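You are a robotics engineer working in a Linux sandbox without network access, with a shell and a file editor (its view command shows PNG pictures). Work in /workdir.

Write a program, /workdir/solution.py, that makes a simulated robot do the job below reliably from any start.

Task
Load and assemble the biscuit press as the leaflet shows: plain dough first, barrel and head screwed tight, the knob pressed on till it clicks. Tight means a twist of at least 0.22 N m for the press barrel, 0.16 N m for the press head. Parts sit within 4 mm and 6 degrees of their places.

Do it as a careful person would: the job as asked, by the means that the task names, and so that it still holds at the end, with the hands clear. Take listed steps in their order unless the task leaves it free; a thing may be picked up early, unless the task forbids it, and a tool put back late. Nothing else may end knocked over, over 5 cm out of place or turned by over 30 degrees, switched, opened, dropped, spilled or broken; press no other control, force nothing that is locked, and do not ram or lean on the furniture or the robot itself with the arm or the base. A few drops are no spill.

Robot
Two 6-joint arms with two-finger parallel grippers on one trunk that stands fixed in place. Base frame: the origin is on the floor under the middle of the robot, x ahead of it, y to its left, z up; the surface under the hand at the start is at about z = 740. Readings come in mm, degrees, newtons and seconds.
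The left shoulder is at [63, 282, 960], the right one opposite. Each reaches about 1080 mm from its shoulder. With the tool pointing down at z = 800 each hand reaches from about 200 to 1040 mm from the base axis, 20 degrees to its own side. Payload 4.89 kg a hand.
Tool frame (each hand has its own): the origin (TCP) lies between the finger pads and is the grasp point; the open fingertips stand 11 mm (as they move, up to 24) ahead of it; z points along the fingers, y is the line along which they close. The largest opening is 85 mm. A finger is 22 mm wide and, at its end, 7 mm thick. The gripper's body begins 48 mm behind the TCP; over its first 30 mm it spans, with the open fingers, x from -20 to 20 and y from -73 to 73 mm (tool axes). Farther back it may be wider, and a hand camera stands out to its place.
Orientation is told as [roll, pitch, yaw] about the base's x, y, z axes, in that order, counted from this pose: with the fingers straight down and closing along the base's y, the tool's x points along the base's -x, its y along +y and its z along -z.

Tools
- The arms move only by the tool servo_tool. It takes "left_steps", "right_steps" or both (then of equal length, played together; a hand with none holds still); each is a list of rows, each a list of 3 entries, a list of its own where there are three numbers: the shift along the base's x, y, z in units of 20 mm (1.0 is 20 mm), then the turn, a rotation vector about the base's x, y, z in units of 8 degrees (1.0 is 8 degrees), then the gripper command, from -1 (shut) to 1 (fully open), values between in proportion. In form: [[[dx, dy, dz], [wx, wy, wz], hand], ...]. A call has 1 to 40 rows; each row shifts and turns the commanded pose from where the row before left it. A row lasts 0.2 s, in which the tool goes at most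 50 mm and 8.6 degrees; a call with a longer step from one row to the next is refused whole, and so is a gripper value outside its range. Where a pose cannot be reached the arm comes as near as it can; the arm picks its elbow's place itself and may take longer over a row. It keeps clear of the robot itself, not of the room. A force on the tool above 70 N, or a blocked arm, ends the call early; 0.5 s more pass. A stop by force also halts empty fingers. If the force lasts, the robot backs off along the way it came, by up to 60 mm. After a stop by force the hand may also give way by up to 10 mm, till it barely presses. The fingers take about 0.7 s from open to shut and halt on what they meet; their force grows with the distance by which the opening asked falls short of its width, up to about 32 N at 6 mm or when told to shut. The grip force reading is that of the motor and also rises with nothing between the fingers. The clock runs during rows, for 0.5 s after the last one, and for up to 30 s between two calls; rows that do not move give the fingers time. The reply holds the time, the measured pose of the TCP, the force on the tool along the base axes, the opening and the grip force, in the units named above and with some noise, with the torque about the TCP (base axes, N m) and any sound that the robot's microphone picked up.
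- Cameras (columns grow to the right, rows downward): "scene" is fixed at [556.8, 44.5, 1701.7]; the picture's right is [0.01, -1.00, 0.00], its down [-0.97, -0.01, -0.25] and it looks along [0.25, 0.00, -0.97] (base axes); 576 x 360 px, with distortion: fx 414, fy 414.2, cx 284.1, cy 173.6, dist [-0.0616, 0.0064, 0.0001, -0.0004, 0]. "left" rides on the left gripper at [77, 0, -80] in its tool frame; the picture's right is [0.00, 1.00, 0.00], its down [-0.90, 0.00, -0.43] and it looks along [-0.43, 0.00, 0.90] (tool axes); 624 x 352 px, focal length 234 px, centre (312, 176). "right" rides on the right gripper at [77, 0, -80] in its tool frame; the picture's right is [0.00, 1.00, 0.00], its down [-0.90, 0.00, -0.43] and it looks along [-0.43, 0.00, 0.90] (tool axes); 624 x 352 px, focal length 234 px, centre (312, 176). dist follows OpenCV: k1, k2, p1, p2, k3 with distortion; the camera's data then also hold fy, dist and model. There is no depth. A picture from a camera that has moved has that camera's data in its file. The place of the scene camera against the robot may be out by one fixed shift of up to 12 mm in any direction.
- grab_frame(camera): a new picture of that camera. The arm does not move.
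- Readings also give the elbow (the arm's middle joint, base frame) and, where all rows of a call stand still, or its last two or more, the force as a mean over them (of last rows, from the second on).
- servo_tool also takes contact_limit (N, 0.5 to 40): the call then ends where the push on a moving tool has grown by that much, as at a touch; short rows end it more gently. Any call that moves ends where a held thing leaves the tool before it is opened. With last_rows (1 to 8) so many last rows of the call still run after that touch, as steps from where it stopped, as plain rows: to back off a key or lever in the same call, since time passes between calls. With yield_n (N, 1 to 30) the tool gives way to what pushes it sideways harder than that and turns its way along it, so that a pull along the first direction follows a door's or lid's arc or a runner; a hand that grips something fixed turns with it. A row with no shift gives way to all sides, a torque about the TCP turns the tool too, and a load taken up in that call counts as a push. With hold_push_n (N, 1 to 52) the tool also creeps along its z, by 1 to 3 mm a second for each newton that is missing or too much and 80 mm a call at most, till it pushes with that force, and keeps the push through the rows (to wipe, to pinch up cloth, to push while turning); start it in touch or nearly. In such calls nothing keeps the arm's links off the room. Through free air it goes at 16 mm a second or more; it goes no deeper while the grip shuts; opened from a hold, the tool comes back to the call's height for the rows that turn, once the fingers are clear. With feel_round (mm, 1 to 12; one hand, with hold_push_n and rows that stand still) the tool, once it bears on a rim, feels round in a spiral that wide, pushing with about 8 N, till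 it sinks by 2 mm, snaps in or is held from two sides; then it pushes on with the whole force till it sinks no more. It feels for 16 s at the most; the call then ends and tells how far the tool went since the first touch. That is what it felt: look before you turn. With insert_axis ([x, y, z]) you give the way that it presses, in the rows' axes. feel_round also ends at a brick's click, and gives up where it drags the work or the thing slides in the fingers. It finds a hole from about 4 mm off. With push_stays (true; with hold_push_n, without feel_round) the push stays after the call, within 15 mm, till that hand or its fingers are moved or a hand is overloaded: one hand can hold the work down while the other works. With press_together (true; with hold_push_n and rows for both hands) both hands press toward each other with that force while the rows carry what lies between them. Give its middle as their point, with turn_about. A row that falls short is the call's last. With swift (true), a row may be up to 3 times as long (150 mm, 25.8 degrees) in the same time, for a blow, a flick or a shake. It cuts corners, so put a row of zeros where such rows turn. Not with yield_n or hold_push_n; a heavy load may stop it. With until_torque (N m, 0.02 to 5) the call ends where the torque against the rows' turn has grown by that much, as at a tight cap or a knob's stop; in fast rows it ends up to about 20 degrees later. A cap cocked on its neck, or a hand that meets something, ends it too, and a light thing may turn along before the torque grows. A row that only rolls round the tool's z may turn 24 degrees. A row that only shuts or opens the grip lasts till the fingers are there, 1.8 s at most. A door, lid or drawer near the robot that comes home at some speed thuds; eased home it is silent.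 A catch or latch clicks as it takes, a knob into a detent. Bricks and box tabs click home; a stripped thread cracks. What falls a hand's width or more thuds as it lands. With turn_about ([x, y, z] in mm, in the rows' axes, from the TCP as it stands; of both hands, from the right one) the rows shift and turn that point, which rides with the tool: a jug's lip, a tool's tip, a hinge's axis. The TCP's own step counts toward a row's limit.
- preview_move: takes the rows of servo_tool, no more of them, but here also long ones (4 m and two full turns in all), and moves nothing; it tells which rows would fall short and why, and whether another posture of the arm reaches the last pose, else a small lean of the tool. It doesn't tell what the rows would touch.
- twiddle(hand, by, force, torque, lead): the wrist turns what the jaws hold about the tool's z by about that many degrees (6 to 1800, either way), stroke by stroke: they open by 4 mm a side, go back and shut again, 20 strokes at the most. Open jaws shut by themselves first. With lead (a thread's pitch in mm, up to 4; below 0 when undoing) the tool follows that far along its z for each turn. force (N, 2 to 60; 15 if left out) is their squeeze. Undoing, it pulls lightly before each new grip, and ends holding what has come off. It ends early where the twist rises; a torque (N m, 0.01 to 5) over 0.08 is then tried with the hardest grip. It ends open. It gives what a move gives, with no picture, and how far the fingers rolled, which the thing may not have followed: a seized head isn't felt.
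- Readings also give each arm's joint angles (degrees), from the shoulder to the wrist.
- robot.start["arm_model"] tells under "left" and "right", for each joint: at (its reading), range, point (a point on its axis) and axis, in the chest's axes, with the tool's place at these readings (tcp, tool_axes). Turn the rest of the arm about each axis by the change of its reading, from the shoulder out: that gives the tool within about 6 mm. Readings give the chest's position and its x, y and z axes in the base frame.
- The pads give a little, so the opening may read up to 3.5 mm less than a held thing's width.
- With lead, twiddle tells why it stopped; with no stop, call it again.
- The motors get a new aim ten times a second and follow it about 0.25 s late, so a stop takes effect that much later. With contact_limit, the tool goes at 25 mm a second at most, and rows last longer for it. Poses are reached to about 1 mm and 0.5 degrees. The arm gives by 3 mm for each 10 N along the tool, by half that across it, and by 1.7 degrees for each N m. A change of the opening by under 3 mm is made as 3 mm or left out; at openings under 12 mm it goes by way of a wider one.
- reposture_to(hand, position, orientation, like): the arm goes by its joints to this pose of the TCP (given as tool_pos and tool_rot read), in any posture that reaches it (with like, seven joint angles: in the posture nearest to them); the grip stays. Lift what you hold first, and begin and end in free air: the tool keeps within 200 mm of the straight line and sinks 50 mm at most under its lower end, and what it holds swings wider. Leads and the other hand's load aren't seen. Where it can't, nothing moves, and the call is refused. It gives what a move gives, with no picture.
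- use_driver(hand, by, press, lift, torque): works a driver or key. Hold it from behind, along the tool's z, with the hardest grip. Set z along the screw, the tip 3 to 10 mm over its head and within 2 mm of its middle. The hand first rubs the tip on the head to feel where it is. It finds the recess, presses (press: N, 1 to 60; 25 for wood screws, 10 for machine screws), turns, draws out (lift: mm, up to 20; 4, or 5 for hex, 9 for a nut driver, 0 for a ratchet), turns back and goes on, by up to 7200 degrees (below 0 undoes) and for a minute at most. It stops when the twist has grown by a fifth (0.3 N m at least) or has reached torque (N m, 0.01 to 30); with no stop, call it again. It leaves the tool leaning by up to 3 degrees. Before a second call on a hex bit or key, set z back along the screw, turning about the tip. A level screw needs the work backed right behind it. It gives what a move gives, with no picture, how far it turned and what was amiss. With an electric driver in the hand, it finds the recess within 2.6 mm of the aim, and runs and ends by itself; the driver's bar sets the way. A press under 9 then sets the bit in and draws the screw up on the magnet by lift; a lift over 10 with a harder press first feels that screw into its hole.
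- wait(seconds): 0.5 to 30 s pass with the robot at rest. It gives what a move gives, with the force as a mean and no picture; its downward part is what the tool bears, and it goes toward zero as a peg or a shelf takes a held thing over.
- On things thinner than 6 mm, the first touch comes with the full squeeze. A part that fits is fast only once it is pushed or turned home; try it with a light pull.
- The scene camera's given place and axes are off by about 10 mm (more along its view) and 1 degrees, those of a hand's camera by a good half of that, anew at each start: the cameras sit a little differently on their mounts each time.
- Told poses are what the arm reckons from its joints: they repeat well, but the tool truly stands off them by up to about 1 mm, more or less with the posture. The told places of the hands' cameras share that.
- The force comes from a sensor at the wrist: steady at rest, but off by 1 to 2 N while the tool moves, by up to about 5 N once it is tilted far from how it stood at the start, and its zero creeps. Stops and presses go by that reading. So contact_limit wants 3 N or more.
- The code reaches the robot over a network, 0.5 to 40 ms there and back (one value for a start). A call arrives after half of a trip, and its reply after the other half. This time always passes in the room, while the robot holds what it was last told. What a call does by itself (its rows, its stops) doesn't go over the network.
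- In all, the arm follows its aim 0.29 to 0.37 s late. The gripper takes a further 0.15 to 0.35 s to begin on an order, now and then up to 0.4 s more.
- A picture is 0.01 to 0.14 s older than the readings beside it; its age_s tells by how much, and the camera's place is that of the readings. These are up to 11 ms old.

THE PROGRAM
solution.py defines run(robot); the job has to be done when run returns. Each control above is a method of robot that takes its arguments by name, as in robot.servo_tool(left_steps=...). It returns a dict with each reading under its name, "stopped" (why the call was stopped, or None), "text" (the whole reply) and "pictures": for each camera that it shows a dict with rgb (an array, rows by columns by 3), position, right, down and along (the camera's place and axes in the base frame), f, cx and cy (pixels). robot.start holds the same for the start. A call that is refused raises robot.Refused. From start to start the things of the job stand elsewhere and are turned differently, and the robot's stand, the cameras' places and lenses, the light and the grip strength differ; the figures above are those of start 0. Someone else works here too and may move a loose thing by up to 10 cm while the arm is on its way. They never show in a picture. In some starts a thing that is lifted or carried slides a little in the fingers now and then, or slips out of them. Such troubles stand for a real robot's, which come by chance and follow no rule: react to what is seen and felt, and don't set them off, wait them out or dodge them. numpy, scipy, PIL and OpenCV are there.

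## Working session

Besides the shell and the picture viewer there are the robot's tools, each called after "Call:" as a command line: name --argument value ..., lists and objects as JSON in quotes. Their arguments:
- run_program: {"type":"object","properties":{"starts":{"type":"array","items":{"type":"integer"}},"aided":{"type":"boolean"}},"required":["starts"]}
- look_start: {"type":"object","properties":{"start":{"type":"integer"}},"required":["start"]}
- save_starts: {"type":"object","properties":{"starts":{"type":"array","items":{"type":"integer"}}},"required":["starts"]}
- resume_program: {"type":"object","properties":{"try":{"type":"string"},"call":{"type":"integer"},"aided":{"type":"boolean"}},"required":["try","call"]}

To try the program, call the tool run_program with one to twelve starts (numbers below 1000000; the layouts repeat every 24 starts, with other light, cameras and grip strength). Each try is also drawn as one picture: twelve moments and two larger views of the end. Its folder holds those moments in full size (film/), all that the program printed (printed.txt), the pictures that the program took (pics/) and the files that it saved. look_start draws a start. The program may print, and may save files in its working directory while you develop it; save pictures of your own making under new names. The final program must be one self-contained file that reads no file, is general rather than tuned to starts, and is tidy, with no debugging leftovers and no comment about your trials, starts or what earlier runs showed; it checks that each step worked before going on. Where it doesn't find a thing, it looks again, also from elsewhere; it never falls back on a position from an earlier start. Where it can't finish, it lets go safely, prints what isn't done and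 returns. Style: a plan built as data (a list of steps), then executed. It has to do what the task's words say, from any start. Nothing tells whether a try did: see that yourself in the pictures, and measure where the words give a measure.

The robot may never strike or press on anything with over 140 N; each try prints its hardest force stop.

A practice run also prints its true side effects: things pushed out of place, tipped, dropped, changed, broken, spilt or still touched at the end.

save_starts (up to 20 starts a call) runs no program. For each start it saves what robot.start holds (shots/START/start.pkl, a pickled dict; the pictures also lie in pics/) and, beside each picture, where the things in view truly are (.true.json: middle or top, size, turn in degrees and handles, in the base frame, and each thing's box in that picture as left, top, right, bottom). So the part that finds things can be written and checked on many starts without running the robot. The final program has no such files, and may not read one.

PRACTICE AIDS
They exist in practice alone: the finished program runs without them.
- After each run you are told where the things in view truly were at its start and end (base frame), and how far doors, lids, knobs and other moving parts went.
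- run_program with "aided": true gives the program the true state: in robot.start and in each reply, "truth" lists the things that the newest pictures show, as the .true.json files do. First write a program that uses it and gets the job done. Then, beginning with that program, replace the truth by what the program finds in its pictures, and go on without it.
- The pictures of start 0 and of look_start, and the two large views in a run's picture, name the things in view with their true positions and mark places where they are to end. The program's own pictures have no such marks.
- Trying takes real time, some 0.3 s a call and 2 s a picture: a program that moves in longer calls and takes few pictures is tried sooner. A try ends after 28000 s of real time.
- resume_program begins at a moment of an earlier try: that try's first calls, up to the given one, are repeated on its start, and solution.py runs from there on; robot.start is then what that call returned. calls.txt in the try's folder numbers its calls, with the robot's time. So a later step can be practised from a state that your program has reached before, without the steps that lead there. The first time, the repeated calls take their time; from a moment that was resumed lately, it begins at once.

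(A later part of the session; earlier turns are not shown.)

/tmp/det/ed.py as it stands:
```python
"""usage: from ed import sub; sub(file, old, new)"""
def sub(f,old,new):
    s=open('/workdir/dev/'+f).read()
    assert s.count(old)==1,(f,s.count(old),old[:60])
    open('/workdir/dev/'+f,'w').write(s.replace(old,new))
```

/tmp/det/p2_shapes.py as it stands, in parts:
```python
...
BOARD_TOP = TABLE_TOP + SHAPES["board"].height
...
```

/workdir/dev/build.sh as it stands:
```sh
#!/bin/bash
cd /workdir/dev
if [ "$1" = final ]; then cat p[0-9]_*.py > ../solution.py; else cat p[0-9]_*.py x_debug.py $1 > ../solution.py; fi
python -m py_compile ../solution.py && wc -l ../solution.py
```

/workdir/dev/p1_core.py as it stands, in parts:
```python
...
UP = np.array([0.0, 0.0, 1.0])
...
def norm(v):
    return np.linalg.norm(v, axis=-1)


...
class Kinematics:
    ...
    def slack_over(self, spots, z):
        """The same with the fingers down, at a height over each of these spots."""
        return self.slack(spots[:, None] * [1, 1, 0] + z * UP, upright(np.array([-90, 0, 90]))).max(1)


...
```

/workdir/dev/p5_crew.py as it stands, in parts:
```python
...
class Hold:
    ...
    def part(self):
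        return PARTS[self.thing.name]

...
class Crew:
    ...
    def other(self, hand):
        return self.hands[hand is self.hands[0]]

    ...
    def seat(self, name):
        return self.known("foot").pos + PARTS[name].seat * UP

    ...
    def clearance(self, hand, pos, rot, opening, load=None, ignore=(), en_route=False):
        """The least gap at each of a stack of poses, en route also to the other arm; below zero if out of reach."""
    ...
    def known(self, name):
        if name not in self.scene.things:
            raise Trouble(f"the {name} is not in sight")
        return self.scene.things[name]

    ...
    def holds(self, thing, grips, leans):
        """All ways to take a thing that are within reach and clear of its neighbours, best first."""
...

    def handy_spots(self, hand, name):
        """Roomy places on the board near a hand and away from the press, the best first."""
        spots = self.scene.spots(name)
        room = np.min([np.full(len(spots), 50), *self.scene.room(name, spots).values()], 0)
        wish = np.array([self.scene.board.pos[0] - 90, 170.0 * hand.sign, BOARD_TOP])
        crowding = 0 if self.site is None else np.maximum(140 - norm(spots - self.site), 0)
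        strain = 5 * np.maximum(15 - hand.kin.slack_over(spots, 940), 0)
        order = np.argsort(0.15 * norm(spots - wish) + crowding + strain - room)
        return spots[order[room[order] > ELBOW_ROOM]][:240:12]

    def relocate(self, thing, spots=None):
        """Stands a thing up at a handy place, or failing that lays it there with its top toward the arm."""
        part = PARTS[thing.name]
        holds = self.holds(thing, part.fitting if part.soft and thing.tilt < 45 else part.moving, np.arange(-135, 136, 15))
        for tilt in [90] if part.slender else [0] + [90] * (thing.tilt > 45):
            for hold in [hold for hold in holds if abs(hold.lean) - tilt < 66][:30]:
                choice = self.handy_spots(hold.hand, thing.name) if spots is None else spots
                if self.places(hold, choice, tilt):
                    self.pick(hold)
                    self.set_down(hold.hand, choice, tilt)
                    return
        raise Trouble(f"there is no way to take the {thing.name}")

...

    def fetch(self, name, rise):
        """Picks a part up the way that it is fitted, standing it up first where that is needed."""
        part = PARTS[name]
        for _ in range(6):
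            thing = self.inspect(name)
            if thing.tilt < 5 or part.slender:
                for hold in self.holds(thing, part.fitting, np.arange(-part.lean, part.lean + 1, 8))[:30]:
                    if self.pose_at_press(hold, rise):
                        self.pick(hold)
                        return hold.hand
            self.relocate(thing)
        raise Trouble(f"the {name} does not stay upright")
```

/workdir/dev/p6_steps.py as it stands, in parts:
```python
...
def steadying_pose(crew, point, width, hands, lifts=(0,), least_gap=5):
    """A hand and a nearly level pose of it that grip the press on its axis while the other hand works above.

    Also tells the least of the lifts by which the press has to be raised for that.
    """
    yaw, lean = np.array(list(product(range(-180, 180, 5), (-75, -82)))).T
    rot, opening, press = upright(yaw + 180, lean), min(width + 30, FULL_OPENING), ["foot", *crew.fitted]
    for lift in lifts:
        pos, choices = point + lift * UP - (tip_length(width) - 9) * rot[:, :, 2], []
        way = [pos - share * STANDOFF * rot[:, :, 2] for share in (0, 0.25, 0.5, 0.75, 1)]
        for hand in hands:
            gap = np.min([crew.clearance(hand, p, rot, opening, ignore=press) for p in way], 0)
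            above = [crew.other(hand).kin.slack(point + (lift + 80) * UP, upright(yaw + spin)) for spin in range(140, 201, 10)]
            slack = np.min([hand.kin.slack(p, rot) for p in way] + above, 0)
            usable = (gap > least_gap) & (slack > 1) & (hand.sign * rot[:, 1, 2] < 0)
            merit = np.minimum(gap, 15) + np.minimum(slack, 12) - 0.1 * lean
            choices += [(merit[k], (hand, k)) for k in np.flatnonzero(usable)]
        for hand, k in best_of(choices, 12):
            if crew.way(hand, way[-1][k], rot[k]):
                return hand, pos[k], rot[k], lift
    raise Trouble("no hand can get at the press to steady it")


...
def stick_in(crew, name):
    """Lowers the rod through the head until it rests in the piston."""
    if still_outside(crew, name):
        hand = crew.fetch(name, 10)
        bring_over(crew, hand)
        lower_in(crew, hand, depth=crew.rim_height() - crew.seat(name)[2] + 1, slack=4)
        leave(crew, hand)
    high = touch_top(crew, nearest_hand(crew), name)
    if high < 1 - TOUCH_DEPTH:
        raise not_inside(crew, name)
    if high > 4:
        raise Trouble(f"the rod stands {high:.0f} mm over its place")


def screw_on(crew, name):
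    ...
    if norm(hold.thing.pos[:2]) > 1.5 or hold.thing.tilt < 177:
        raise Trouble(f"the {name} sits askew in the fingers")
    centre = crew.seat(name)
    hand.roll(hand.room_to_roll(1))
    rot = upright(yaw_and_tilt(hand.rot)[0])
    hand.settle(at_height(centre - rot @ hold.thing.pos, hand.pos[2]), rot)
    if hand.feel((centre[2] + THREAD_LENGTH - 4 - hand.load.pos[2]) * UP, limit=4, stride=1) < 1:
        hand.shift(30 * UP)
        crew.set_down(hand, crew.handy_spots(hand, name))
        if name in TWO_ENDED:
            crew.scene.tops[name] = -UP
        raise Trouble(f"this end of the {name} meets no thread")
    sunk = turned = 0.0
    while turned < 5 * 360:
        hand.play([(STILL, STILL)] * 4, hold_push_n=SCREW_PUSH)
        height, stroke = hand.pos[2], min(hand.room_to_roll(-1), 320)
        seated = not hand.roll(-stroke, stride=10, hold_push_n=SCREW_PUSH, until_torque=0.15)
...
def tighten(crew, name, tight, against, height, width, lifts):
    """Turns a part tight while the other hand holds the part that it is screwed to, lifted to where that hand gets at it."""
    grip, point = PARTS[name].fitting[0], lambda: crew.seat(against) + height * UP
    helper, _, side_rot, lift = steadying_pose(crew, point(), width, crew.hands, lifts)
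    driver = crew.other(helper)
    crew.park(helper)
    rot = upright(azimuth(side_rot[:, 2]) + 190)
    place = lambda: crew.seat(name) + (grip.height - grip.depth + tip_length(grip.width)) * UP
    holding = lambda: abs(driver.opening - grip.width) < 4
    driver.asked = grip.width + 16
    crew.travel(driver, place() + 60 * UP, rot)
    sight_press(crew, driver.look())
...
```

```bash
cd /workdir/dev; python - <<'E'
from ed import sub
f='p6_steps.py'
sub(f,"        for hand in hands:\n            gap = np.min([crew.clearance(hand, p, rot, opening","        for rank, hand in enumerate(hands):\n            gap = np.min([crew.clearance(hand, p, rot, opening")
sub(f,"merit = np.minimum(gap, 15) + np.minimum(slack, 12) - 0.1 * lean\n","merit = np.minimum(gap, 30) / 2 + np.minimum(slack, 12) - 0.1 * lean - 3 * rank\n")
sub(f,"steadying_pose(crew, point(), width, crew.hands, lifts)","steadying_pose(crew, point(), width, crew.hands[::-1], lifts)")
sub(f,'''    hand = crew.fetch(name, 10)
    helper = crew.other(hand)
    _, _, side_rot, _ = steadying_pose(crew, crew.seat("rod") + 62 * UP, 10, [helper])
''','''    hands = sorted(crew.hands, key=lambda hand: -norm(crew.known(name).pos - hand.kin.base))
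    helper, _, side_rot, _ = steadying_pose(crew, crew.seat("rod") + 62 * UP, 10, hands)
    hand = crew.fetch(name, 10, [crew.other(helper)])
''')
f='p5_crew.py'
sub(f,'''    def handy_spots(self, hand, name):
        """Roomy places on the board near a hand and away from the press, the best first."""''','''    def handy_spots(self, hands, name):
        """Roomy places on the board near these hands and away from the press, the best first."""''')
sub(f,"170.0 * hand.sign, BOARD_TOP])","170 * np.mean([hand.sign for hand in hands]), BOARD_TOP])")
sub(f,"        strain = 5 * np.maximum(15 - hand.kin.slack_over(spots, 940), 0)\n","        strain = sum(5 * np.maximum(15 - hand.kin.slack_over(spots, 940), 0) for hand in hands)\n")
sub(f,'''    def relocate(self, thing, spots=None):
        """Stands a thing up at a handy place, or failing that lays it there with its top toward the arm."""''','''    def relocate(self, thing, spots=None, takers=()):
        """Stands a thing up at a place handy also for the takers, or else lays it there with its top toward the arm."""''')
sub(f,"self.handy_spots(hold.hand, thing.name) if","self.handy_spots({hold.hand, *takers}, thing.name) if")
sub(f,'''    def fetch(self, name, rise):
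        """Picks a part up the way that it is fitted, standing it up first where that is needed."""''','''    def fetch(self, name, rise, takers=()):
        """Picks a part up the way that it is fitted, with one of the takers if any are named; may first stand it up."""''')
sub(f,'''                for hold in self.holds(thing, part.fitting, np.arange(-part.lean, part.lean + 1, 8))[:30]:
''','''                holds = self.holds(thing, part.fitting, np.arange(-part.lean, part.lean + 1, 8))
                for hold in [hold for hold in holds if hold.hand in (takers or self.hands)][:30]:
''')
sub(f,"            self.relocate(thing)\n","            self.relocate(thing, takers=takers if thing.tilt < 5 else ())\n")
s=open('p6_steps.py').read().replace("crew.handy_spots(hand, ","crew.handy_spots([hand], "); open('p6_steps.py','w').write(s)
E
time python dry.py -v 1 3 8 15 21 25 39 41 45 56 63 69 19 0 | sed 's/ disc.*\(head:[lr]0 .*\)/ \1/' | cut -c1-200
```

```text
1 ok picks 11 foot 756,-31 11s slack -3 hands (14, 'tighten the head')
    cocoa:r0 >(729,-175,0) foot:r15 >(756,-31,0) head:r0 [r az115 z833] rod:l8 knob:r0 >(734,113,0) knob:l0 [r az60 z918]
3 ok picks 12 foot 745,3 10s slack 3 hands (14, 'tighten the head')
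    cocoa:r0 >(754,-189,0) foot:r0 >(745,3,0) head:r0 [r az115 z833] rod:l0 knob:r0 >(719,-141,0) knob:l0 [r az65 z918]
8 ok picks 14 foot 752,-67 11s slack -4 hands (14, 'tighten the head')
    foot:l0 >(752,-67,0) head:r0 [r az110 z833] rod:l0 knob:r0 [l az-70 z918]
15 ok picks 11 foot 756,14 10s slack -1 hands (14, 'tighten the head')
    barrel:r45 >(749,-299,0) foot:r0 >(756,14,0) head:r0 [r az115 z833] rod:l8 knob:r0 >(727,-120,0) knob:l0 [r az65 z918]
21 ok picks 11 foot 708,100 9s slack 4 hands (14, 'tighten the head')
    foot:r15 >(708,100,0) head:r0 [r az120 z833] rod:l0 knob:r0 >(720,-44,0) knob:l0 [r az75 z918]
25 ok picks 10 foot 757,65 9s slack -3 hands (14, 'tighten the head')
    foot:r-15 >(757,65,0) head:r0 [r az115 z833] rod:l8 knob:r0 >(767,-79,0) knob:l0 [r az70 z918]
39 ok picks 11 foot 755,38 10s slack -3 hands (14, 'tighten the head')
    barrel:r45 >(749,-299,0) foot:r0 >(755,38,0) head:r0 [r az115 z833] rod:l8 knob:r0 >(739,-107,0) knob:l0 [r az70 z918]
41 ok picks 11 foot 722,88 9s slack -2 hands (14, 'tighten the head')
    foot:r0 >(722,88,0) head:r0 [r az115 z833] rod:l0 knob:r0 >(724,-57,0) knob:l0 [r az70 z918]
45 ok picks 11 foot 708,76 10s slack 1 hands (14, 'tighten the head')
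    foot:r15 >(708,76,0) head:r0 [r az120 z833] rod:l0 knob:r0 >(720,-68,0) knob:l0 [r az70 z918]
56 ok picks 12 foot 752,-67 9s slack -4 hands (14, 'tighten the head')
    foot:r15 >(752,-67,0) head:r0 [r az110 z833] rod:l0 knob:r15 >(818,-190,0) knob:r0 [l az-70 z918]
63 ok picks 12 foot 756,14 11s slack -1 hands (14, 'tighten the head')
    barrel:r45 >(749,-299,0) foot:r15 >(756,14,0) head:r0 [r az115 z833] rod:l8 knob:r0 >(727,-120,0) knob:l0 [r az65 z918]
69 ok picks 11 foot 708,100 10s slack 5 hands (14, 'tighten the head')
    foot:r15 >(708,100,0) head:r0 [r az120 z833] rod:l0 knob:r0 >(720,-44,0) knob:l0 [r az75 z918]
19 ok picks 11 foot 756,3 10s slack -3 hands (14, 'tighten the head')
    foot:r15 >(756,3,0) head:r0 [r az115 z833] rod:l8 knob:r0 >(720,-141,0) knob:l0 [r az65 z918]
0 ok picks 10 foot 757,8 13s slack 1 hands (14, 'tighten the head')
    head:r0 [r az115 z833] rod:l0 knob:r0 [l az-65 z918]
real	1m13.145s
user	2m18.924s
sys	0m2.272s
```

```bash
cd /workdir; dev/build.sh
```

```text
1910 ../solution.py
```

Call:
run_program --starts '[0,8,12,16,19,20,22,104,102,15]' --aided true

```text
start 0: the program ran to its end; ended at 1149 s after 778 calls; force stops 0; side effects: none; picture: runs/057_start0/film.png
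truly, at the start (base frame, mm): biscuit press foot middle [757.0, 8.0, 765.0], turned 174.0 degrees; star disc middle [859.0, 270.0, 793.0], turned -92.0 degrees; plain dough log middle [930.0, 83.0, 769.0], turned -39.0 degrees; cocoa dough log middle [675.0, -147.0, 769.0], turned -2.0 degrees; press piston middle [922.0, -167.0, 765.0], turned -106.0 degrees; press rod middle [857.0, 200.0, 813.0], turned -92.0 degrees; press barrel middle [761.0, 142.0, 776.0], turned 52.0 degrees; press head middle [892.0, -44.0, 765.0], turned -43.0 degrees; press knob middle [846.0, -151.0, 764.0], turned -56.0 degrees; beech holder middle [858.0, 240.0, 772.0], turned -92.0 degrees; green prep board middle [813.0, 81.0, 746.0], turned -92.0 degrees
truly, at the end (base frame, mm): biscuit press foot middle [760.0, 9.0, 765.0], turned 142.0 degrees; press piston middle [760.0, 10.0, 853.0], turned -110.0 degrees; press rod middle [760.0, 10.0, 907.0], turned -98.0 degrees; press barrel middle [760.0, 9.0, 820.0], turned -152.0 degrees; press head middle [760.0, 9.0, 874.0], turned 153.0 degrees; press knob middle [761.0, 9.0, 963.0], turned 58.0 degrees
truly, parts that move: door turns from 0 (shut) to 100 (open) degrees: 0 at the start, 0 to 0 on the way, 0 at the end
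done: stand the foot within reach
done: lay the disc in the foot
done: screw the barrel on
barrel tightened with 0.34 N m
done: tighten the barrel
done: load the plain dough
done: load the cocoa dough
done: put the piston in
screw the head on: the head is not between the fingers
done: screw the head on
head tightened with 0.26 N m
done: tighten the head
done: put the rod in
done: press the knob on

start 8: the program ran to its end; ended at 1131 s after 787 calls; force stops 0; side effects: none; picture: runs/057_start8/film.png
truly, at the start (base frame, mm): biscuit press foot middle [857.0, 36.0, 765.0], turned -93.0 degrees; star disc middle [908.0, 264.0, 793.0], turned -93.0 degrees; plain dough log middle [772.0, 338.0, 769.0], turned 166.0 degrees; cocoa dough log middle [816.0, -140.0, 769.0], turned -23.0 degrees; press piston middle [738.0, -198.0, 765.0], turned 46.0 degrees; press rod middle [905.0, 194.0, 813.0], turned -93.0 degrees; press barrel middle [820.0, 131.0, 776.0], turned 97.0 degrees; press head middle [763.0, 30.0, 765.0], turned -99.0 degrees; press knob middle [913.0, -174.0, 764.0], turned 29.0 degrees; beech holder middle [907.0, 234.0, 772.0], turned -93.0 degrees; green prep board middle [859.0, 76.0, 746.0], turned -93.0 degrees
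truly, at the end (base frame, mm): biscuit press foot middle [771.0, 5.0, 765.0], turned -92.0 degrees; press piston middle [771.0, 5.0, 853.0], turned 36.0 degrees; press rod middle [770.0, 4.0, 907.0], turned -91.0 degrees; press barrel middle [771.0, 5.0, 820.0], turned -1.0 degrees; press head middle [771.0, 5.0, 874.0], turned 51.0 degrees; press knob middle [770.0, 5.0, 963.0], turned 146.0 degrees; door lever middle [539.0, 672.0, 1021.0], turned to -0.0 degrees (shut 0.0, open 40.0); door middle [250.0, 672.0, 999.0], turned to 0.0 degrees (shut 0.0, open 100.0)
truly, parts that move: door turns from 0 (shut) to 100 (open) degrees: 0 at the start, 0 to 0 on the way, 0 at the end; door lever turns from 0 (shut) to 40 (open) degrees: -0 at the start, -0 to -0 on the way, -0 at the end
done: stand the foot within reach
done: lay the disc in the foot
done: screw the barrel on
barrel tightened with 0.43 N m
done: tighten the barrel
done: load the plain dough
done: load the cocoa dough
done: put the piston in
done: screw the head on
head tightened with 0.30 N m
done: tighten the head
done: put the rod in
done: press the knob on

start 12: the program ran to its end; ended at 1747 s after 1218 calls; force stops 0; side effects: press plain broken; picture: runs/057_start12/film.png
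truly, at the start (base frame, mm): biscuit press foot middle [853.0, 38.0, 765.0], turned -92.0 degrees; star disc middle [901.0, 267.0, 793.0], turned -92.0 degrees; plain dough log middle [970.0, 71.0, 769.0], turned -71.0 degrees; cocoa dough log middle [772.0, -76.0, 769.0], turned -132.0 degrees; press piston middle [729.0, -156.0, 765.0], turned -141.0 degrees; press rod middle [898.0, 197.0, 813.0], turned -92.0 degrees; press barrel middle [817.0, 150.0, 802.0], turned -92.0 degrees; press head middle [727.0, 61.0, 765.0], turned -88.0 degrees; press knob middle [908.0, -244.0, 752.0], turned -98.0 degrees
truly, at the end (base frame, mm): biscuit press foot middle [753.0, 28.0, 765.0], turned -92.0 degrees; plain dough log middle [909.0, 102.0, 769.0], turned -80.0 degrees; cocoa dough log middle [772.0, -76.0, 769.0], turned -132.0 degrees; press piston middle [729.0, -156.0, 765.0], turned -141.0 degrees; press rod middle [898.0, 197.0, 813.0], turned -92.0 degrees; press barrel middle [753.0, 28.0, 820.0], turned 50.0 degrees; press head middle [736.0, 222.0, 765.0], turned -88.0 degrees; press knob middle [908.0, -244.0, 752.0], turned -98.0 degrees; door lever middle [539.0, 722.0, 1021.0], turned to -0.0 degrees (shut 0.0, open 40.0); door middle [250.0, 722.0, 999.0], turned to 0.0 degrees (shut 0.0, open 100.0)
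truly, parts that move: door turns from 0 (shut) to 100 (open) degrees: 0 at the start, 0 to 0 on the way, 0 at the end; door lever turns from 0 (shut) to 40 (open) degrees: -0 at the start, -0 to -0 on the way, -0 at the end
done: stand the foot within reach
done: lay the disc in the foot
done: screw the barrel on
barrel tightened with 0.35 N m
done: tighten the barrel
load the plain dough: the plain is not between the fingers
load the plain dough: the plain is no longer where it was seen
load the plain dough: the plain is not between the fingers
load the plain dough: the plain is not between the fingers
load the plain dough: the plain is not between the fingers
load the plain dough: the plain is not between the fingers
load the plain dough: the plain is not between the fingers
load the plain dough: the plain is not between the fingers
NOT DONE: load the plain dough
NOT DONE: load the cocoa dough
NOT DONE: put the piston in
NOT DONE: screw the head on
NOT DONE: tighten the head
NOT DONE: put the rod in
NOT DONE: press the knob on

start 16: the program ran to its end; ended at 1275 s after 778 calls; force stops 0; side effects: none; picture: runs/057_start16/film.png
truly, at the start (base frame, mm): biscuit press foot middle [833.0, 12.0, 765.0], turned 94.0 degrees; star disc middle [832.0, 237.0, 793.0], turned -90.0 degrees; plain dough log middle [681.0, -32.0, 769.0], turned 32.0 degrees; cocoa dough log middle [885.0, -299.0, 759.0], turned -160.0 degrees; press piston middle [757.0, -266.0, 760.0], turned -120.0 degrees; press rod middle [832.0, 167.0, 813.0], turned -90.0 degrees; press barrel middle [752.0, 117.0, 802.0], turned -90.0 degrees; press head middle [915.0, 110.0, 765.0], turned 12.0 degrees; press knob middle [858.0, -199.0, 764.0], turned -145.0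 degrees; beech holder middle [832.0, 207.0, 772.0], turned -90.0 degrees; green prep board middle [791.0, 47.0, 746.0], turned -90.0 degrees
truly, at the end (base frame, mm): biscuit press foot middle [777.0, -5.0, 765.0], turned 91.0 degrees; plain dough log middle [777.0, -5.0, 788.0], turned 30.0 degrees; cocoa dough log middle [880.0, -276.0, 759.0], turned -173.0 degrees; press piston middle [757.0, -266.0, 760.0], turned -120.0 degrees; press rod middle [832.0, 167.0, 813.0], turned -90.0 degrees; press barrel middle [777.0, -5.0, 820.0], turned 47.0 degrees; press head middle [915.0, 110.0, 765.0], turned 12.0 degrees; press knob middle [858.0, -200.0, 764.0], turned -145.0 degrees
truly, parts that move: door lever turns from 0 (shut) to 40 (open) degrees: -0 at the start, -0 to -0 on the way, -0 at the end; door turns from 0 (shut) to 100 (open) degrees: 0 at the start, 0 to 0 on the way, 0 at the end
done: stand the foot within reach
done: lay the disc in the foot
done: screw the barrel on
barrel tightened with 0.42 N m
done: tighten the barrel
done: load the plain dough
load the cocoa dough: there is no free place for the cocoa
while drawing back: <lambda>() got an unexpected keyword argument 'tilt'
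load the cocoa dough: the cocoa is not in the press
while drawing back: <lambda>() got an unexpected keyword argument 'tilt'
load the cocoa dough: the cocoa is not in the press
while drawing back: <lambda>() got an unexpected keyword argument 'tilt'
load the cocoa dough: the cocoa is not in the press
while drawing back: <lambda>() got an unexpected keyword argument 'tilt'
load the cocoa dough: the cocoa is not in the press
while drawing back: <lambda>() got an unexpected keyword argument 'tilt'
load the cocoa dough: the cocoa is not in the press
while drawing back: <lambda>() got an unexpected keyword argument 'tilt'
load the cocoa dough: the cocoa is not in the press
while drawing back: <lambda>() got an unexpected keyword argument 'tilt'
load the cocoa dough: the cocoa is not in the press
while drawing back: <lambda>() got an unexpected keyword argument 'tilt'
NOT DONE: load the cocoa dough
NOT DONE: put the piston in
NOT DONE: screw the head on
NOT DONE: tighten the head
NOT DONE: put the rod in
NOT DONE: press the knob on

start 19: the program ran to its end; ended at 1113 s after 751 calls; force stops 0; side effects: none; picture: runs/057_start19/film.png
truly, at the start (base frame, mm): biscuit press foot middle [904.0, -91.0, 765.0], turned -89.0 degrees; star disc middle [895.0, 185.0, 793.0], turned -90.0 degrees; plain dough log middle [782.0, 191.0, 769.0], turned 99.0 degrees; cocoa dough log middle [968.0, 75.0, 769.0], turned -58.0 degrees; press piston middle [751.0, -317.0, 760.0], turned -109.0 degrees; press rod middle [895.0, 115.0, 813.0], turned -90.0 degrees; press barrel middle [815.0, 65.0, 802.0], turned -90.0 degrees; press head middle [722.0, -90.0, 765.0], turned -1.0 degrees; press knob middle [918.0, -232.0, 764.0], turned 5.0 degrees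; beech holder middle [895.0, 155.0, 772.0], turned -90.0 degrees; green prep board middle [855.0, -5.0, 746.0], turned -90.0 degrees
truly, at the end (base frame, mm): biscuit press foot middle [758.0, 3.0, 765.0], turned -111.0 degrees; press rod middle [759.0, 4.0, 907.0], turned -90.0 degrees; press barrel middle [758.0, 3.0, 820.0], turned 27.0 degrees; press head middle [758.0, 3.0, 874.0], turned 173.0 degrees; press knob middle [759.0, 4.0, 963.0], turned -111.0 degrees; door lever middle [539.0, 622.0, 1021.0], turned to -0.0 degrees (shut 0.0, open 40.0); door middle [250.0, 622.0, 999.0], turned to 0.0 degrees (shut 0.0, open 100.0)
truly, parts that move: door turns from 0 (shut) to 100 (open) degrees: 0 at the start, 0 to 0 on the way, 0 at the end; door lever turns from 0 (shut) to 40 (open) degrees: -0 at the start, -0 to -0 on the way, -0 at the end
done: stand the foot within reach
done: lay the disc in the foot
done: screw the barrel on
barrel tightened with 0.28 N m
done: tighten the barrel
done: load the plain dough
done: load the cocoa dough
done: put the piston in
done: screw the head on
head tightened with 0.29 N m
done: tighten the head
done: put the rod in
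done: press the knob on

start 20: the program ran to its end; ended at 1048 s after 726 calls; force stops 0; side effects: press barrel on the floor; picture: runs/057_start20/film.png
truly, at the start (base frame, mm): biscuit press foot middle [817.0, -41.0, 765.0], turned -4.0 degrees; star disc middle [887.0, 207.0, 793.0], turned -89.0 degrees; plain dough log middle [810.0, 251.0, 769.0], turned -127.0 degrees; cocoa dough log middle [737.0, -300.0, 764.0], turned -55.0 degrees; press piston middle [977.0, -111.0, 765.0], turned -82.0 degrees; press rod middle [888.0, 137.0, 813.0], turned -89.0 degrees; press barrel middle [851.0, 67.0, 776.0], turned 78.0 degrees; press head middle [729.0, 69.0, 765.0], turned -46.0 degrees; press knob middle [862.0, -311.0, 758.0], turned -5.0 degrees; beech holder middle [888.0, 177.0, 772.0], turned -89.0 degrees; green prep board middle [850.0, 17.0, 746.0], turned -89.0 degrees
truly, at the end (base frame, mm): biscuit press foot middle [753.0, -37.0, 765.0], turned -1.0 degrees; star disc middle [754.0, -38.0, 769.0], turned 164.0 degrees; plain dough log middle [811.0, 251.0, 769.0], turned -127.0 degrees; cocoa dough log middle [737.0, -301.0, 764.0], turned -55.0 degrees; press piston middle [977.0, -111.0, 765.0], turned -82.0 degrees; press rod middle [889.0, 138.0, 813.0], turned -89.0 degrees; press barrel middle [286.0, -88.0, 25.0], turned -140.0 degrees; press head middle [729.0, 69.0, 765.0], turned -46.0 degrees; press knob middle [862.0, -311.0, 758.0], turned -5.0 degrees; door lever middle [539.0, 622.0, 1021.0], turned to -0.0 degrees (shut 0.0, open 40.0); door middle [250.0, 622.0, 999.0], turned to 0.0 degrees (shut 0.0, open 100.0)
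truly, parts that move: door turns from 0 (shut) to 100 (open) degrees: 0 at the start, 0 to 0 on the way, 0 at the end; door lever turns from 0 (shut) to 40 (open) degrees: -0 at the start, -0 to -0 on the way, -0 at the end
done: stand the foot within reach
done: lay the disc in the foot
screw the barrel on: the barrel sits askew in the fingers
while drawing back: <lambda>() got an unexpected keyword argument 'tilt'
screw the barrel on: the barrel is not between the fingers
screw the barrel on: the barrel is not between the fingers
screw the barrel on: the barrel has not run down its thread
while drawing back: <lambda>() got an unexpected keyword argument 'tilt'
screw the barrel on: the barrel is not between the fingers
screw the barrel on: the barrel sits askew in the fingers
while drawing back: <lambda>() got an unexpected keyword argument 'tilt'
screw the barrel on: the barrel is not between the fingers
screw the barrel on: the barrel is not in sight
NOT DONE: screw the barrel on
NOT DONE: tighten the barrel
NOT DONE: load the plain dough
NOT DONE: load the cocoa dough
NOT DONE: put the piston in
NOT DONE: screw the head on
NOT DONE: tighten the head
NOT DONE: put the rod in
NOT DONE: press the knob on

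start 22: the program ran to its end; ended at 1189 s after 821 calls; force stops 0; side effects: none; picture: runs/057_start22/film.png
truly, at the start (base frame, mm): biscuit press foot middle [814.0, 87.0, 765.0], turned -90.0 degrees; star disc middle [855.0, 317.0, 793.0], turned -90.0 degrees; plain dough log middle [957.0, 292.0, 769.0], turned -93.0 degrees; cocoa dough log middle [940.0, 110.0, 769.0], turned 139.0 degrees; press piston middle [736.0, -67.0, 765.0], turned -150.0 degrees; press rod middle [855.0, 247.0, 813.0], turned -90.0 degrees; press barrel middle [775.0, 197.0, 802.0], turned -90.0 degrees; press head middle [693.0, 16.0, 765.0], turned -116.0 degrees; press knob middle [823.0, -192.0, 752.0], turned 69.0 degrees; beech holder middle [855.0, 287.0, 772.0], turned -90.0 degrees; door lever middle [489.0, 772.0, 1021.0], turned to -0.0 degrees (shut 0.0, open 40.0)
truly, at the end (base frame, mm): biscuit press foot middle [790.0, 5.0, 765.0], turned -81.0 degrees; press piston middle [790.0, 5.0, 853.0], turned -144.0 degrees; press rod middle [790.0, 4.0, 907.0], turned -89.0 degrees; press barrel middle [790.0, 5.0, 820.0], turned 56.0 degrees; press head middle [790.0, 5.0, 874.0], turned 55.0 degrees; press knob middle [790.0, 4.0, 963.0], turned 94.0 degrees; door lever middle [489.0, 772.0, 1021.0], turned to -0.0 degrees (shut 0.0, open 40.0)
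truly, parts that move: door lever turns from 0 (shut) to 40 (open) degrees: -0 at the start, -0 to -0 on the way, -0 at the end; door turns from 0 (shut) to 100 (open) degrees: 0 at the start, 0 to 0 on the way, 0 at the end
stand the foot within reach: the foot is not between the fingers
done: stand the foot within reach
done: lay the disc in the foot
done: screw the barrel on
barrel tightened with 0.37 N m
done: tighten the barrel
done: load the plain dough
done: load the cocoa dough
done: put the piston in
done: screw the head on
head tightened with 0.30 N m
done: tighten the head
done: put the rod in
done: press the knob on

start 104: the program ran to its end; ended at 1493 s after 929 calls; force stops 0; side effects: none; picture: runs/057_start104/film.png
truly, at the start (base frame, mm): biscuit press foot middle [857.0, 36.0, 765.0], turned -93.0 degrees; star disc middle [908.0, 264.0, 793.0], turned -93.0 degrees; plain dough log middle [772.0, 338.0, 769.0], turned 166.0 degrees; cocoa dough log middle [816.0, -140.0, 769.0], turned -23.0 degrees; press piston middle [738.0, -198.0, 765.0], turned 46.0 degrees; press rod middle [905.0, 194.0, 813.0], turned -93.0 degrees; press barrel middle [820.0, 131.0, 776.0], turned 97.0 degrees; press head middle [763.0, 30.0, 765.0], turned -99.0 degrees; press knob middle [913.0, -174.0, 764.0], turned 29.0 degrees; beech holder middle [907.0, 234.0, 772.0], turned -93.0 degrees; door lever middle [539.0, 672.0, 1021.0], turned to -0.0 degrees (shut 0.0, open 40.0); green prep board middle [859.0, 76.0, 746.0], turned -93.0 degrees
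truly, at the end (base frame, mm): biscuit press foot middle [770.0, 4.0, 765.0], turned -93.0 degrees; star disc middle [769.0, 4.0, 769.0], turned -94.0 degrees; plain dough log middle [772.0, 338.0, 769.0], turned 166.0 degrees; cocoa dough log middle [816.0, -140.0, 769.0], turned -23.0 degrees; press piston middle [738.0, -198.0, 765.0], turned 46.0 degrees; press rod middle [905.0, 194.0, 813.0], turned -93.0 degrees; press barrel middle [832.0, -11.0, 792.0], turned -85.0 degrees; press head middle [766.0, 232.0, 765.0], turned -99.0 degrees; press knob middle [913.0, -174.0, 764.0], turned 29.0 degrees; door lever middle [539.0, 672.0, 1021.0], turned to -0.0 degrees (shut 0.0, open 40.0); door middle [250.0, 672.0, 999.0], turned to 0.0 degrees (shut 0.0, open 100.0)
truly, parts that move: door lever turns from 0 (shut) to 40 (open) degrees: -0 at the start, -0 to -0 on the way, -0 at the end; door turns from 0 (shut) to 100 (open) degrees: 0 at the start, 0 to 0 on the way, 0 at the end
done: stand the foot within reach
done: lay the disc in the foot
screw the barrel on: the barrel sits askew in the fingers
while drawing back: <lambda>() got an unexpected keyword argument 'tilt'
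screw the barrel on: the barrel is not between the fingers
screw the barrel on: the barrel is not in sight
screw the barrel on: the barrel is not in sight
screw the barrel on: the barrel is not in sight
screw the barrel on: the barrel is not in sight
screw the barrel on: the barrel is not in sight
screw the barrel on: the barrel is not in sight
NOT DONE: screw the barrel on
NOT DONE: tighten the barrel
NOT DONE: load the plain dough
NOT DONE: load the cocoa dough
NOT DONE: put the piston in
NOT DONE: screw the head on
NOT DONE: tighten the head
NOT DONE: put the rod in
NOT DONE: press the knob on

start 102: the program ran to its end; ended at 1338 s after 992 calls; force stops 0; side effects: none; picture: runs/057_start102/film.png
truly, at the start (base frame, mm): biscuit press foot middle [873.0, 53.0, 765.0], turned -109.0 degrees; star disc middle [845.0, 235.0, 793.0], turned -90.0 degrees; plain dough log middle [849.0, 334.0, 769.0], turned -84.0 degrees; cocoa dough log middle [686.0, -16.0, 769.0], turned -53.0 degrees; press piston middle [722.0, -105.0, 765.0], turned 106.0 degrees; press rod middle [845.0, 165.0, 813.0], turned -90.0 degrees; press barrel middle [777.0, -5.0, 777.0], turned 17.0 degrees; press head middle [673.0, 152.0, 765.0], turned 124.0 degrees; press knob middle [868.0, -241.0, 764.0], turned 149.0 degrees; beech holder middle [845.0, 205.0, 772.0], turned -90.0 degrees; green prep board middle [805.0, 45.0, 746.0], turned -90.0 degrees
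truly, at the end (base frame, mm): biscuit press foot middle [780.0, 3.0, 765.0], turned -122.0 degrees; press piston middle [781.0, 3.0, 853.0], turned 110.0 degrees; press rod middle [780.0, 3.0, 907.0], turned -91.0 degrees; press barrel middle [780.0, 3.0, 820.0], turned -84.0 degrees; press head middle [780.0, 3.0, 874.0], turned -84.0 degrees; press knob middle [780.0, 3.0, 963.0], turned -96.0 degrees
truly, parts that move: door turns from 0 (shut) to 100 (open) degrees: 0 at the start, 0 to 0 on the way, 0 at the end
done: stand the foot within reach
done: lay the disc in the foot
screw the barrel on: this end of the barrel meets no thread
done: screw the barrel on
barrel tightened with 0.36 N m
done: tighten the barrel
done: load the plain dough
done: load the cocoa dough
done: put the piston in
done: screw the head on
head tightened with 0.29 N m
done: tighten the head
done: put the rod in
done: press the knob on

start 15: the program ran to its end; ended at 1829 s after 1308 calls; force stops 0; side effects: none; picture: runs/057_start15/film.png
truly, at the start (base frame, mm): biscuit press foot middle [860.0, -77.0, 765.0], turned -87.0 degrees; star disc middle [889.0, 155.0, 793.0], turned -87.0 degrees; plain dough log middle [811.0, 242.0, 769.0], turned 59.0 degrees; cocoa dough log middle [941.0, -35.0, 769.0], turned -8.0 degrees; press piston middle [770.0, -207.0, 765.0], turned 9.0 degrees; press rod middle [892.0, 85.0, 813.0], turned -87.0 degrees; press barrel middle [819.0, 16.0, 776.0], turned 28.0 degrees; press head middle [746.0, -110.0, 765.0], turned -172.0 degrees; press knob middle [871.0, -269.0, 764.0], turned 29.0 degrees
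truly, at the end (base frame, mm): biscuit press foot middle [758.0, 16.0, 765.0], turned -114.0 degrees; press rod middle [757.0, 17.0, 907.0], turned -86.0 degrees; press barrel middle [758.0, 16.0, 820.0], turned -91.0 degrees; press head middle [758.0, 16.0, 874.0], turned 11.0 degrees; press knob middle [757.0, 17.0, 963.0], turned -84.0 degrees; door middle [250.0, 622.0, 999.0], turned to 0.0 degrees (shut 0.0, open 100.0)
truly, parts that move: door turns from 0 (shut) to 100 (open) degrees: 0 at the start, 0 to 0 on the way, 0 at the end; door lever turns from 0 (shut) to 40 (open) degrees: -0 at the start, -0 to -0 on the way, -0 at the end
stand the foot within reach: the foot is no longer where it was seen
done: stand the foot within reach
done: lay the disc in the foot
screw the barrel on: this end of the barrel meets no thread
done: screw the barrel on
barrel tightened with 0.29 N m
done: tighten the barrel
done: load the plain dough
load the cocoa dough: the cocoa is not between the fingers
done: load the cocoa dough
done: put the piston in
done: screw the head on
head tightened with 0.28 N m
done: tighten the head
done: put the rod in
done: press the knob on
```

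```bash
cd /workdir && cat dev/x_debug.py && wc -l dev/p*.py && cat dev/lg.sh
```

```text
# ================================================================== DEBUG HARNESS (not in the final file)
import pickle, time, traceback
NAMES={'foot':'biscuit press foot','disc':'star disc','plain':'plain dough log','cocoa':'cocoa dough log','piston':'press piston','rod':'press rod','barrel':'press barrel','head':'press head','knob':'press knob','holder':'beech holder'}
D=dict(T={},t=0,n=0,pics=[],crew=None,last={})
LOG=open('log.txt','w')
def log(*a):
    LOG.write(f"[{D['n']} t{D['t']:.0f}] "+' '.join(str(np.round(x,2).tolist()) if isinstance(x,(np.ndarray,float)) else str(x) for x in a)+'\n'); LOG.flush()
class Spy:
    def __init__(s,r): s.r=r; s.start=r.start; s.Refused=r.Refused; s.see(r.start)
    def see(s,rep):
        t=rep.get('truth') or []
        if isinstance(t,dict): t=t.get('things',t)
        D['last']={o['name']:o for o in t}
        for o in t:
            old=D['T'].get(o['name']); c=D['crew']
            held=[NAMES[h.hold.thing.name] for h in c.hands if h.hold] if c else []
            if old and o['name'] not in held and norm(np.subtract(old['centre'],o['centre']))>4 and 'door' not in o['name']: log('  truth moved',o['name'],old['centre'],o['centre'],o.get('tilt'))
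            D['T'][o['name']]=o
    def servo_tool(s,**k):
        rep=s.r.servo_tool(**k); D['n']+=1; D['t']=rep['time_s']; side='left' if 'left_steps' in k else 'right'
        ex=[l for l in rep['text'].splitlines() if l.startswith('heard')]
        rows=k[side+'_steps']; opts={a:b for a,b in k.items() if 'steps' not in a}
        if rep.get('stopped') or ex or opts or D.get('verbose'): log('   ',side[0],len(rows),np.sum([r[0] for r in rows],0)*20,opts,rep[side+'_tool_pos'],'F',rep[side+'_contact_force'],'T',rep[side+'_torque'][2],'w',rep[side+'_gripper_width'],rep[side+'_grasp_force'],(rep.get('stopped') or '')[8:75],ex)
        return rep
    def grab_frame(s,**k):
        rep=s.r.grab_frame(**k); D['n']+=1; s.see(rep); return rep
def err(t):
    o=D['T'].get(NAMES[t.name])
    return '?' if not o else f"err {np.round(t.middle-o['centre'],1).tolist()} tilt {t.tilt:.1f}/{o['tilt']}"
def wrap(owner,name,after=None,before=None):
    f=owner[name] if isinstance(owner,dict) else getattr(owner,name)
    def g(*a,**k):
        b=before(*a,**k) if before else None
        r=f(*a,**k)
        if after: after(r,b,*a,**k)
        return r
    if isinstance(owner,dict): owner[name]=g
    else: setattr(owner,name,g)
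def keep(p,b,hand):
    c=D['crew']; p.k=len(D['pics'])
    D['pics'].append(dict(n=D['n'],side=hand.side,rgb=cv2.imencode('.png',np.ascontiguousarray(p.rgb))[1],f=p.focal,cx=p.centre[0]+.5,cy=p.centre[1]+.5,axes=p.told_axes,pos=hand.pos,opening=hand.opening,lens_axes=hand.lens_axes,fix=hand.lens_fix,truth=dict(D['T']),
      things={k:(t.pos.copy(),t.rot.copy()) for k,t in c.scene.things.items()} if c.scene else {},board=(c.scene.board.pos,c.scene.board.rot) if c.scene else None,white=dict(c.scene.white) if c.scene else None,fitted=list(c.fitted),site=c.site,tops=dict(c.scene.tops) if c.scene else None,hold=hand.hold and (hand.hold.thing.name,hand.hold.thing.pos.copy(),hand.hold.thing.rot.copy())))
wrap(Hand,'look',keep)
wrap(Crew,'__init__',lambda r,b,c,robot:D.update(crew=c))
def searched(r,b,sc,name,pics,least):
    t=sc.things.get(name); o=D['T'].get(NAMES[name])
    if len(pics)>4 and t and o and norm((t.middle-o['centre'])[:2])<2.5 and abs(t.tilt-o['tilt'])<5: return
    log('search',name,[p.k for p in pics][:1],len(pics),'MISSING' if t is None else f'{np.round(t.middle).tolist()} {err(t)} m={sc.match(t,pics):.2f}',f'{time.process_time()-b:.1f}s')
wrap(Scene,'search',searched,lambda *a:time.process_time())
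wrap(Crew,'pick',lambda r,b,c,h:log('picked w',h.hand.opening,'in hand',h.thing.pos,h.thing.axis),lambda c,h:log('pick',h.thing.name,h.hand.side,h.pos,'yaw',round(yaw_and_tilt(h.rot)[0]),'slant',round(norm(yaw_and_tilt(h.rot)[1])),'lean',h.lean,'open',h.opening,'cost',h.cost))
def sol(r,b,c,hand,p):
    h=hand.hold.thing; o=D['last'].get(NAMES[h.name]); w=h.carried(p.tool_pos,p.tool_rot)
    log('  load',h.name,'pic',p.k,'seen-exp',r.middle-h.middle,swing(h.axis,r.axis),'true-exp',None if not o else (o['centre']-w.middle)@p.tool_rot,o and o['tilt'],'col',round(c.scene.colour_share(w,p),2),'sq',hand.squeeze)
wrap(Crew,'sight_of_load',sol)
wrap(Crew,'set_down',lambda r,b,c,h,*a:log('set down',b,c.scene.things[b].pos,c.scene.things[b].tilt),lambda c,h,*a:h.hold.thing.name)
G=globals()
wrap(G,'sight_press',lambda r,b,c,p:log('  press pic',p.k,p.hand.side[0],c.scene.things['foot'].pos[:2],'shift',(c.scene.things['foot'].pos-b)[:2],err(c.scene.things['foot'])),lambda c,p:c.scene.things['foot'].pos.copy())
wrap(G,'touch_top',lambda r,b,c,h,n,*a:log('touch',n,float(r)))
wrap(G,'steadying_pose',lambda r,b,*a,**k:log('steady',r[0].side,r[1],round(azimuth(r[2][:,2])),round(angle_between(r[2][:,2],-UP)),r[0].kin.solve(r[1],r[2])[0].round()))
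wrap(G,'twist',lambda *a:D.update(verbose=False),lambda *a:D.update(verbose=True))
wrap(G,'carry_out',lambda r,b,c,s:(log('== end',s.words,r,f'cpu {time.process_time()-b:.0f}s',*[h.lens_fix for h in c.hands if s.part=='foot']),D.update(verbose=False)),lambda c,s:(D.update(verbose=s.part=='knob' and False),time.process_time())[1])
wrap(G,'free_hands',None,lambda c:log('!! TROUBLE',traceback.format_exc().strip().splitlines()[-1] if 'Trouble:' in traceback.format_exc()[-200:] else traceback.format_exc()[-900:]))
wrap(Scene,'gone',lambda r,b,sc,t,ps:r and log('gone?',t.name,[p.k for p in ps]))
def tint(r,b,sc,p,pts,c):
    rgb=p.sample(p.rgb,p.project(pts)).mean(0)/sc.white[p.hand.side]; t=-np.diff(rgb)/rgb.sum(); log('tint pic',p.k,c,r,rgb,float(norm(t)),round(azimuth(t)))
wrap(Scene,'tinted',tint)
wrap(Hand,'cradle',lambda r,b,h,w:log('cradle',h.asked,h.opening,h.squeeze))
wrap(Crew,'survey',None,lambda c:log('survey'))
_run=run
def run(robot):
    if 'arm_model' in robot.start: pickle.dump({**robot.start,'pictures':{k:{**p,'rgb':None} for k,p in robot.start['pictures'].items()}},open('start.pkl','wb'))
    try: _run(Spy(robot))
    except Exception: log(traceback.format_exc()); print(traceback.format_exc()[-600:])
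    finally: pickle.dump(D['pics'],open('pics.pkl','wb'))
  326 dev/p1_core.py
  155 dev/p2_shapes.py
  173 dev/p3_vision.py
  315 dev/p4_finding.py
  415 dev/p5_crew.py
  450 dev/p6_steps.py
   21 dev/pics.py
 1855 total
#!/bin/bash
# lg.sh RUN from to : filtered log between call numbers
awk -v a=${2:-0} -v b=${3:-99999} '{n=substr($1,2)+0} n>=a && n<=b' /workdir/runs/$1/log.txt | grep -v "${4:-contact_limit\|hold_push\| {\} }" | cut -c1-${W:-210}
```

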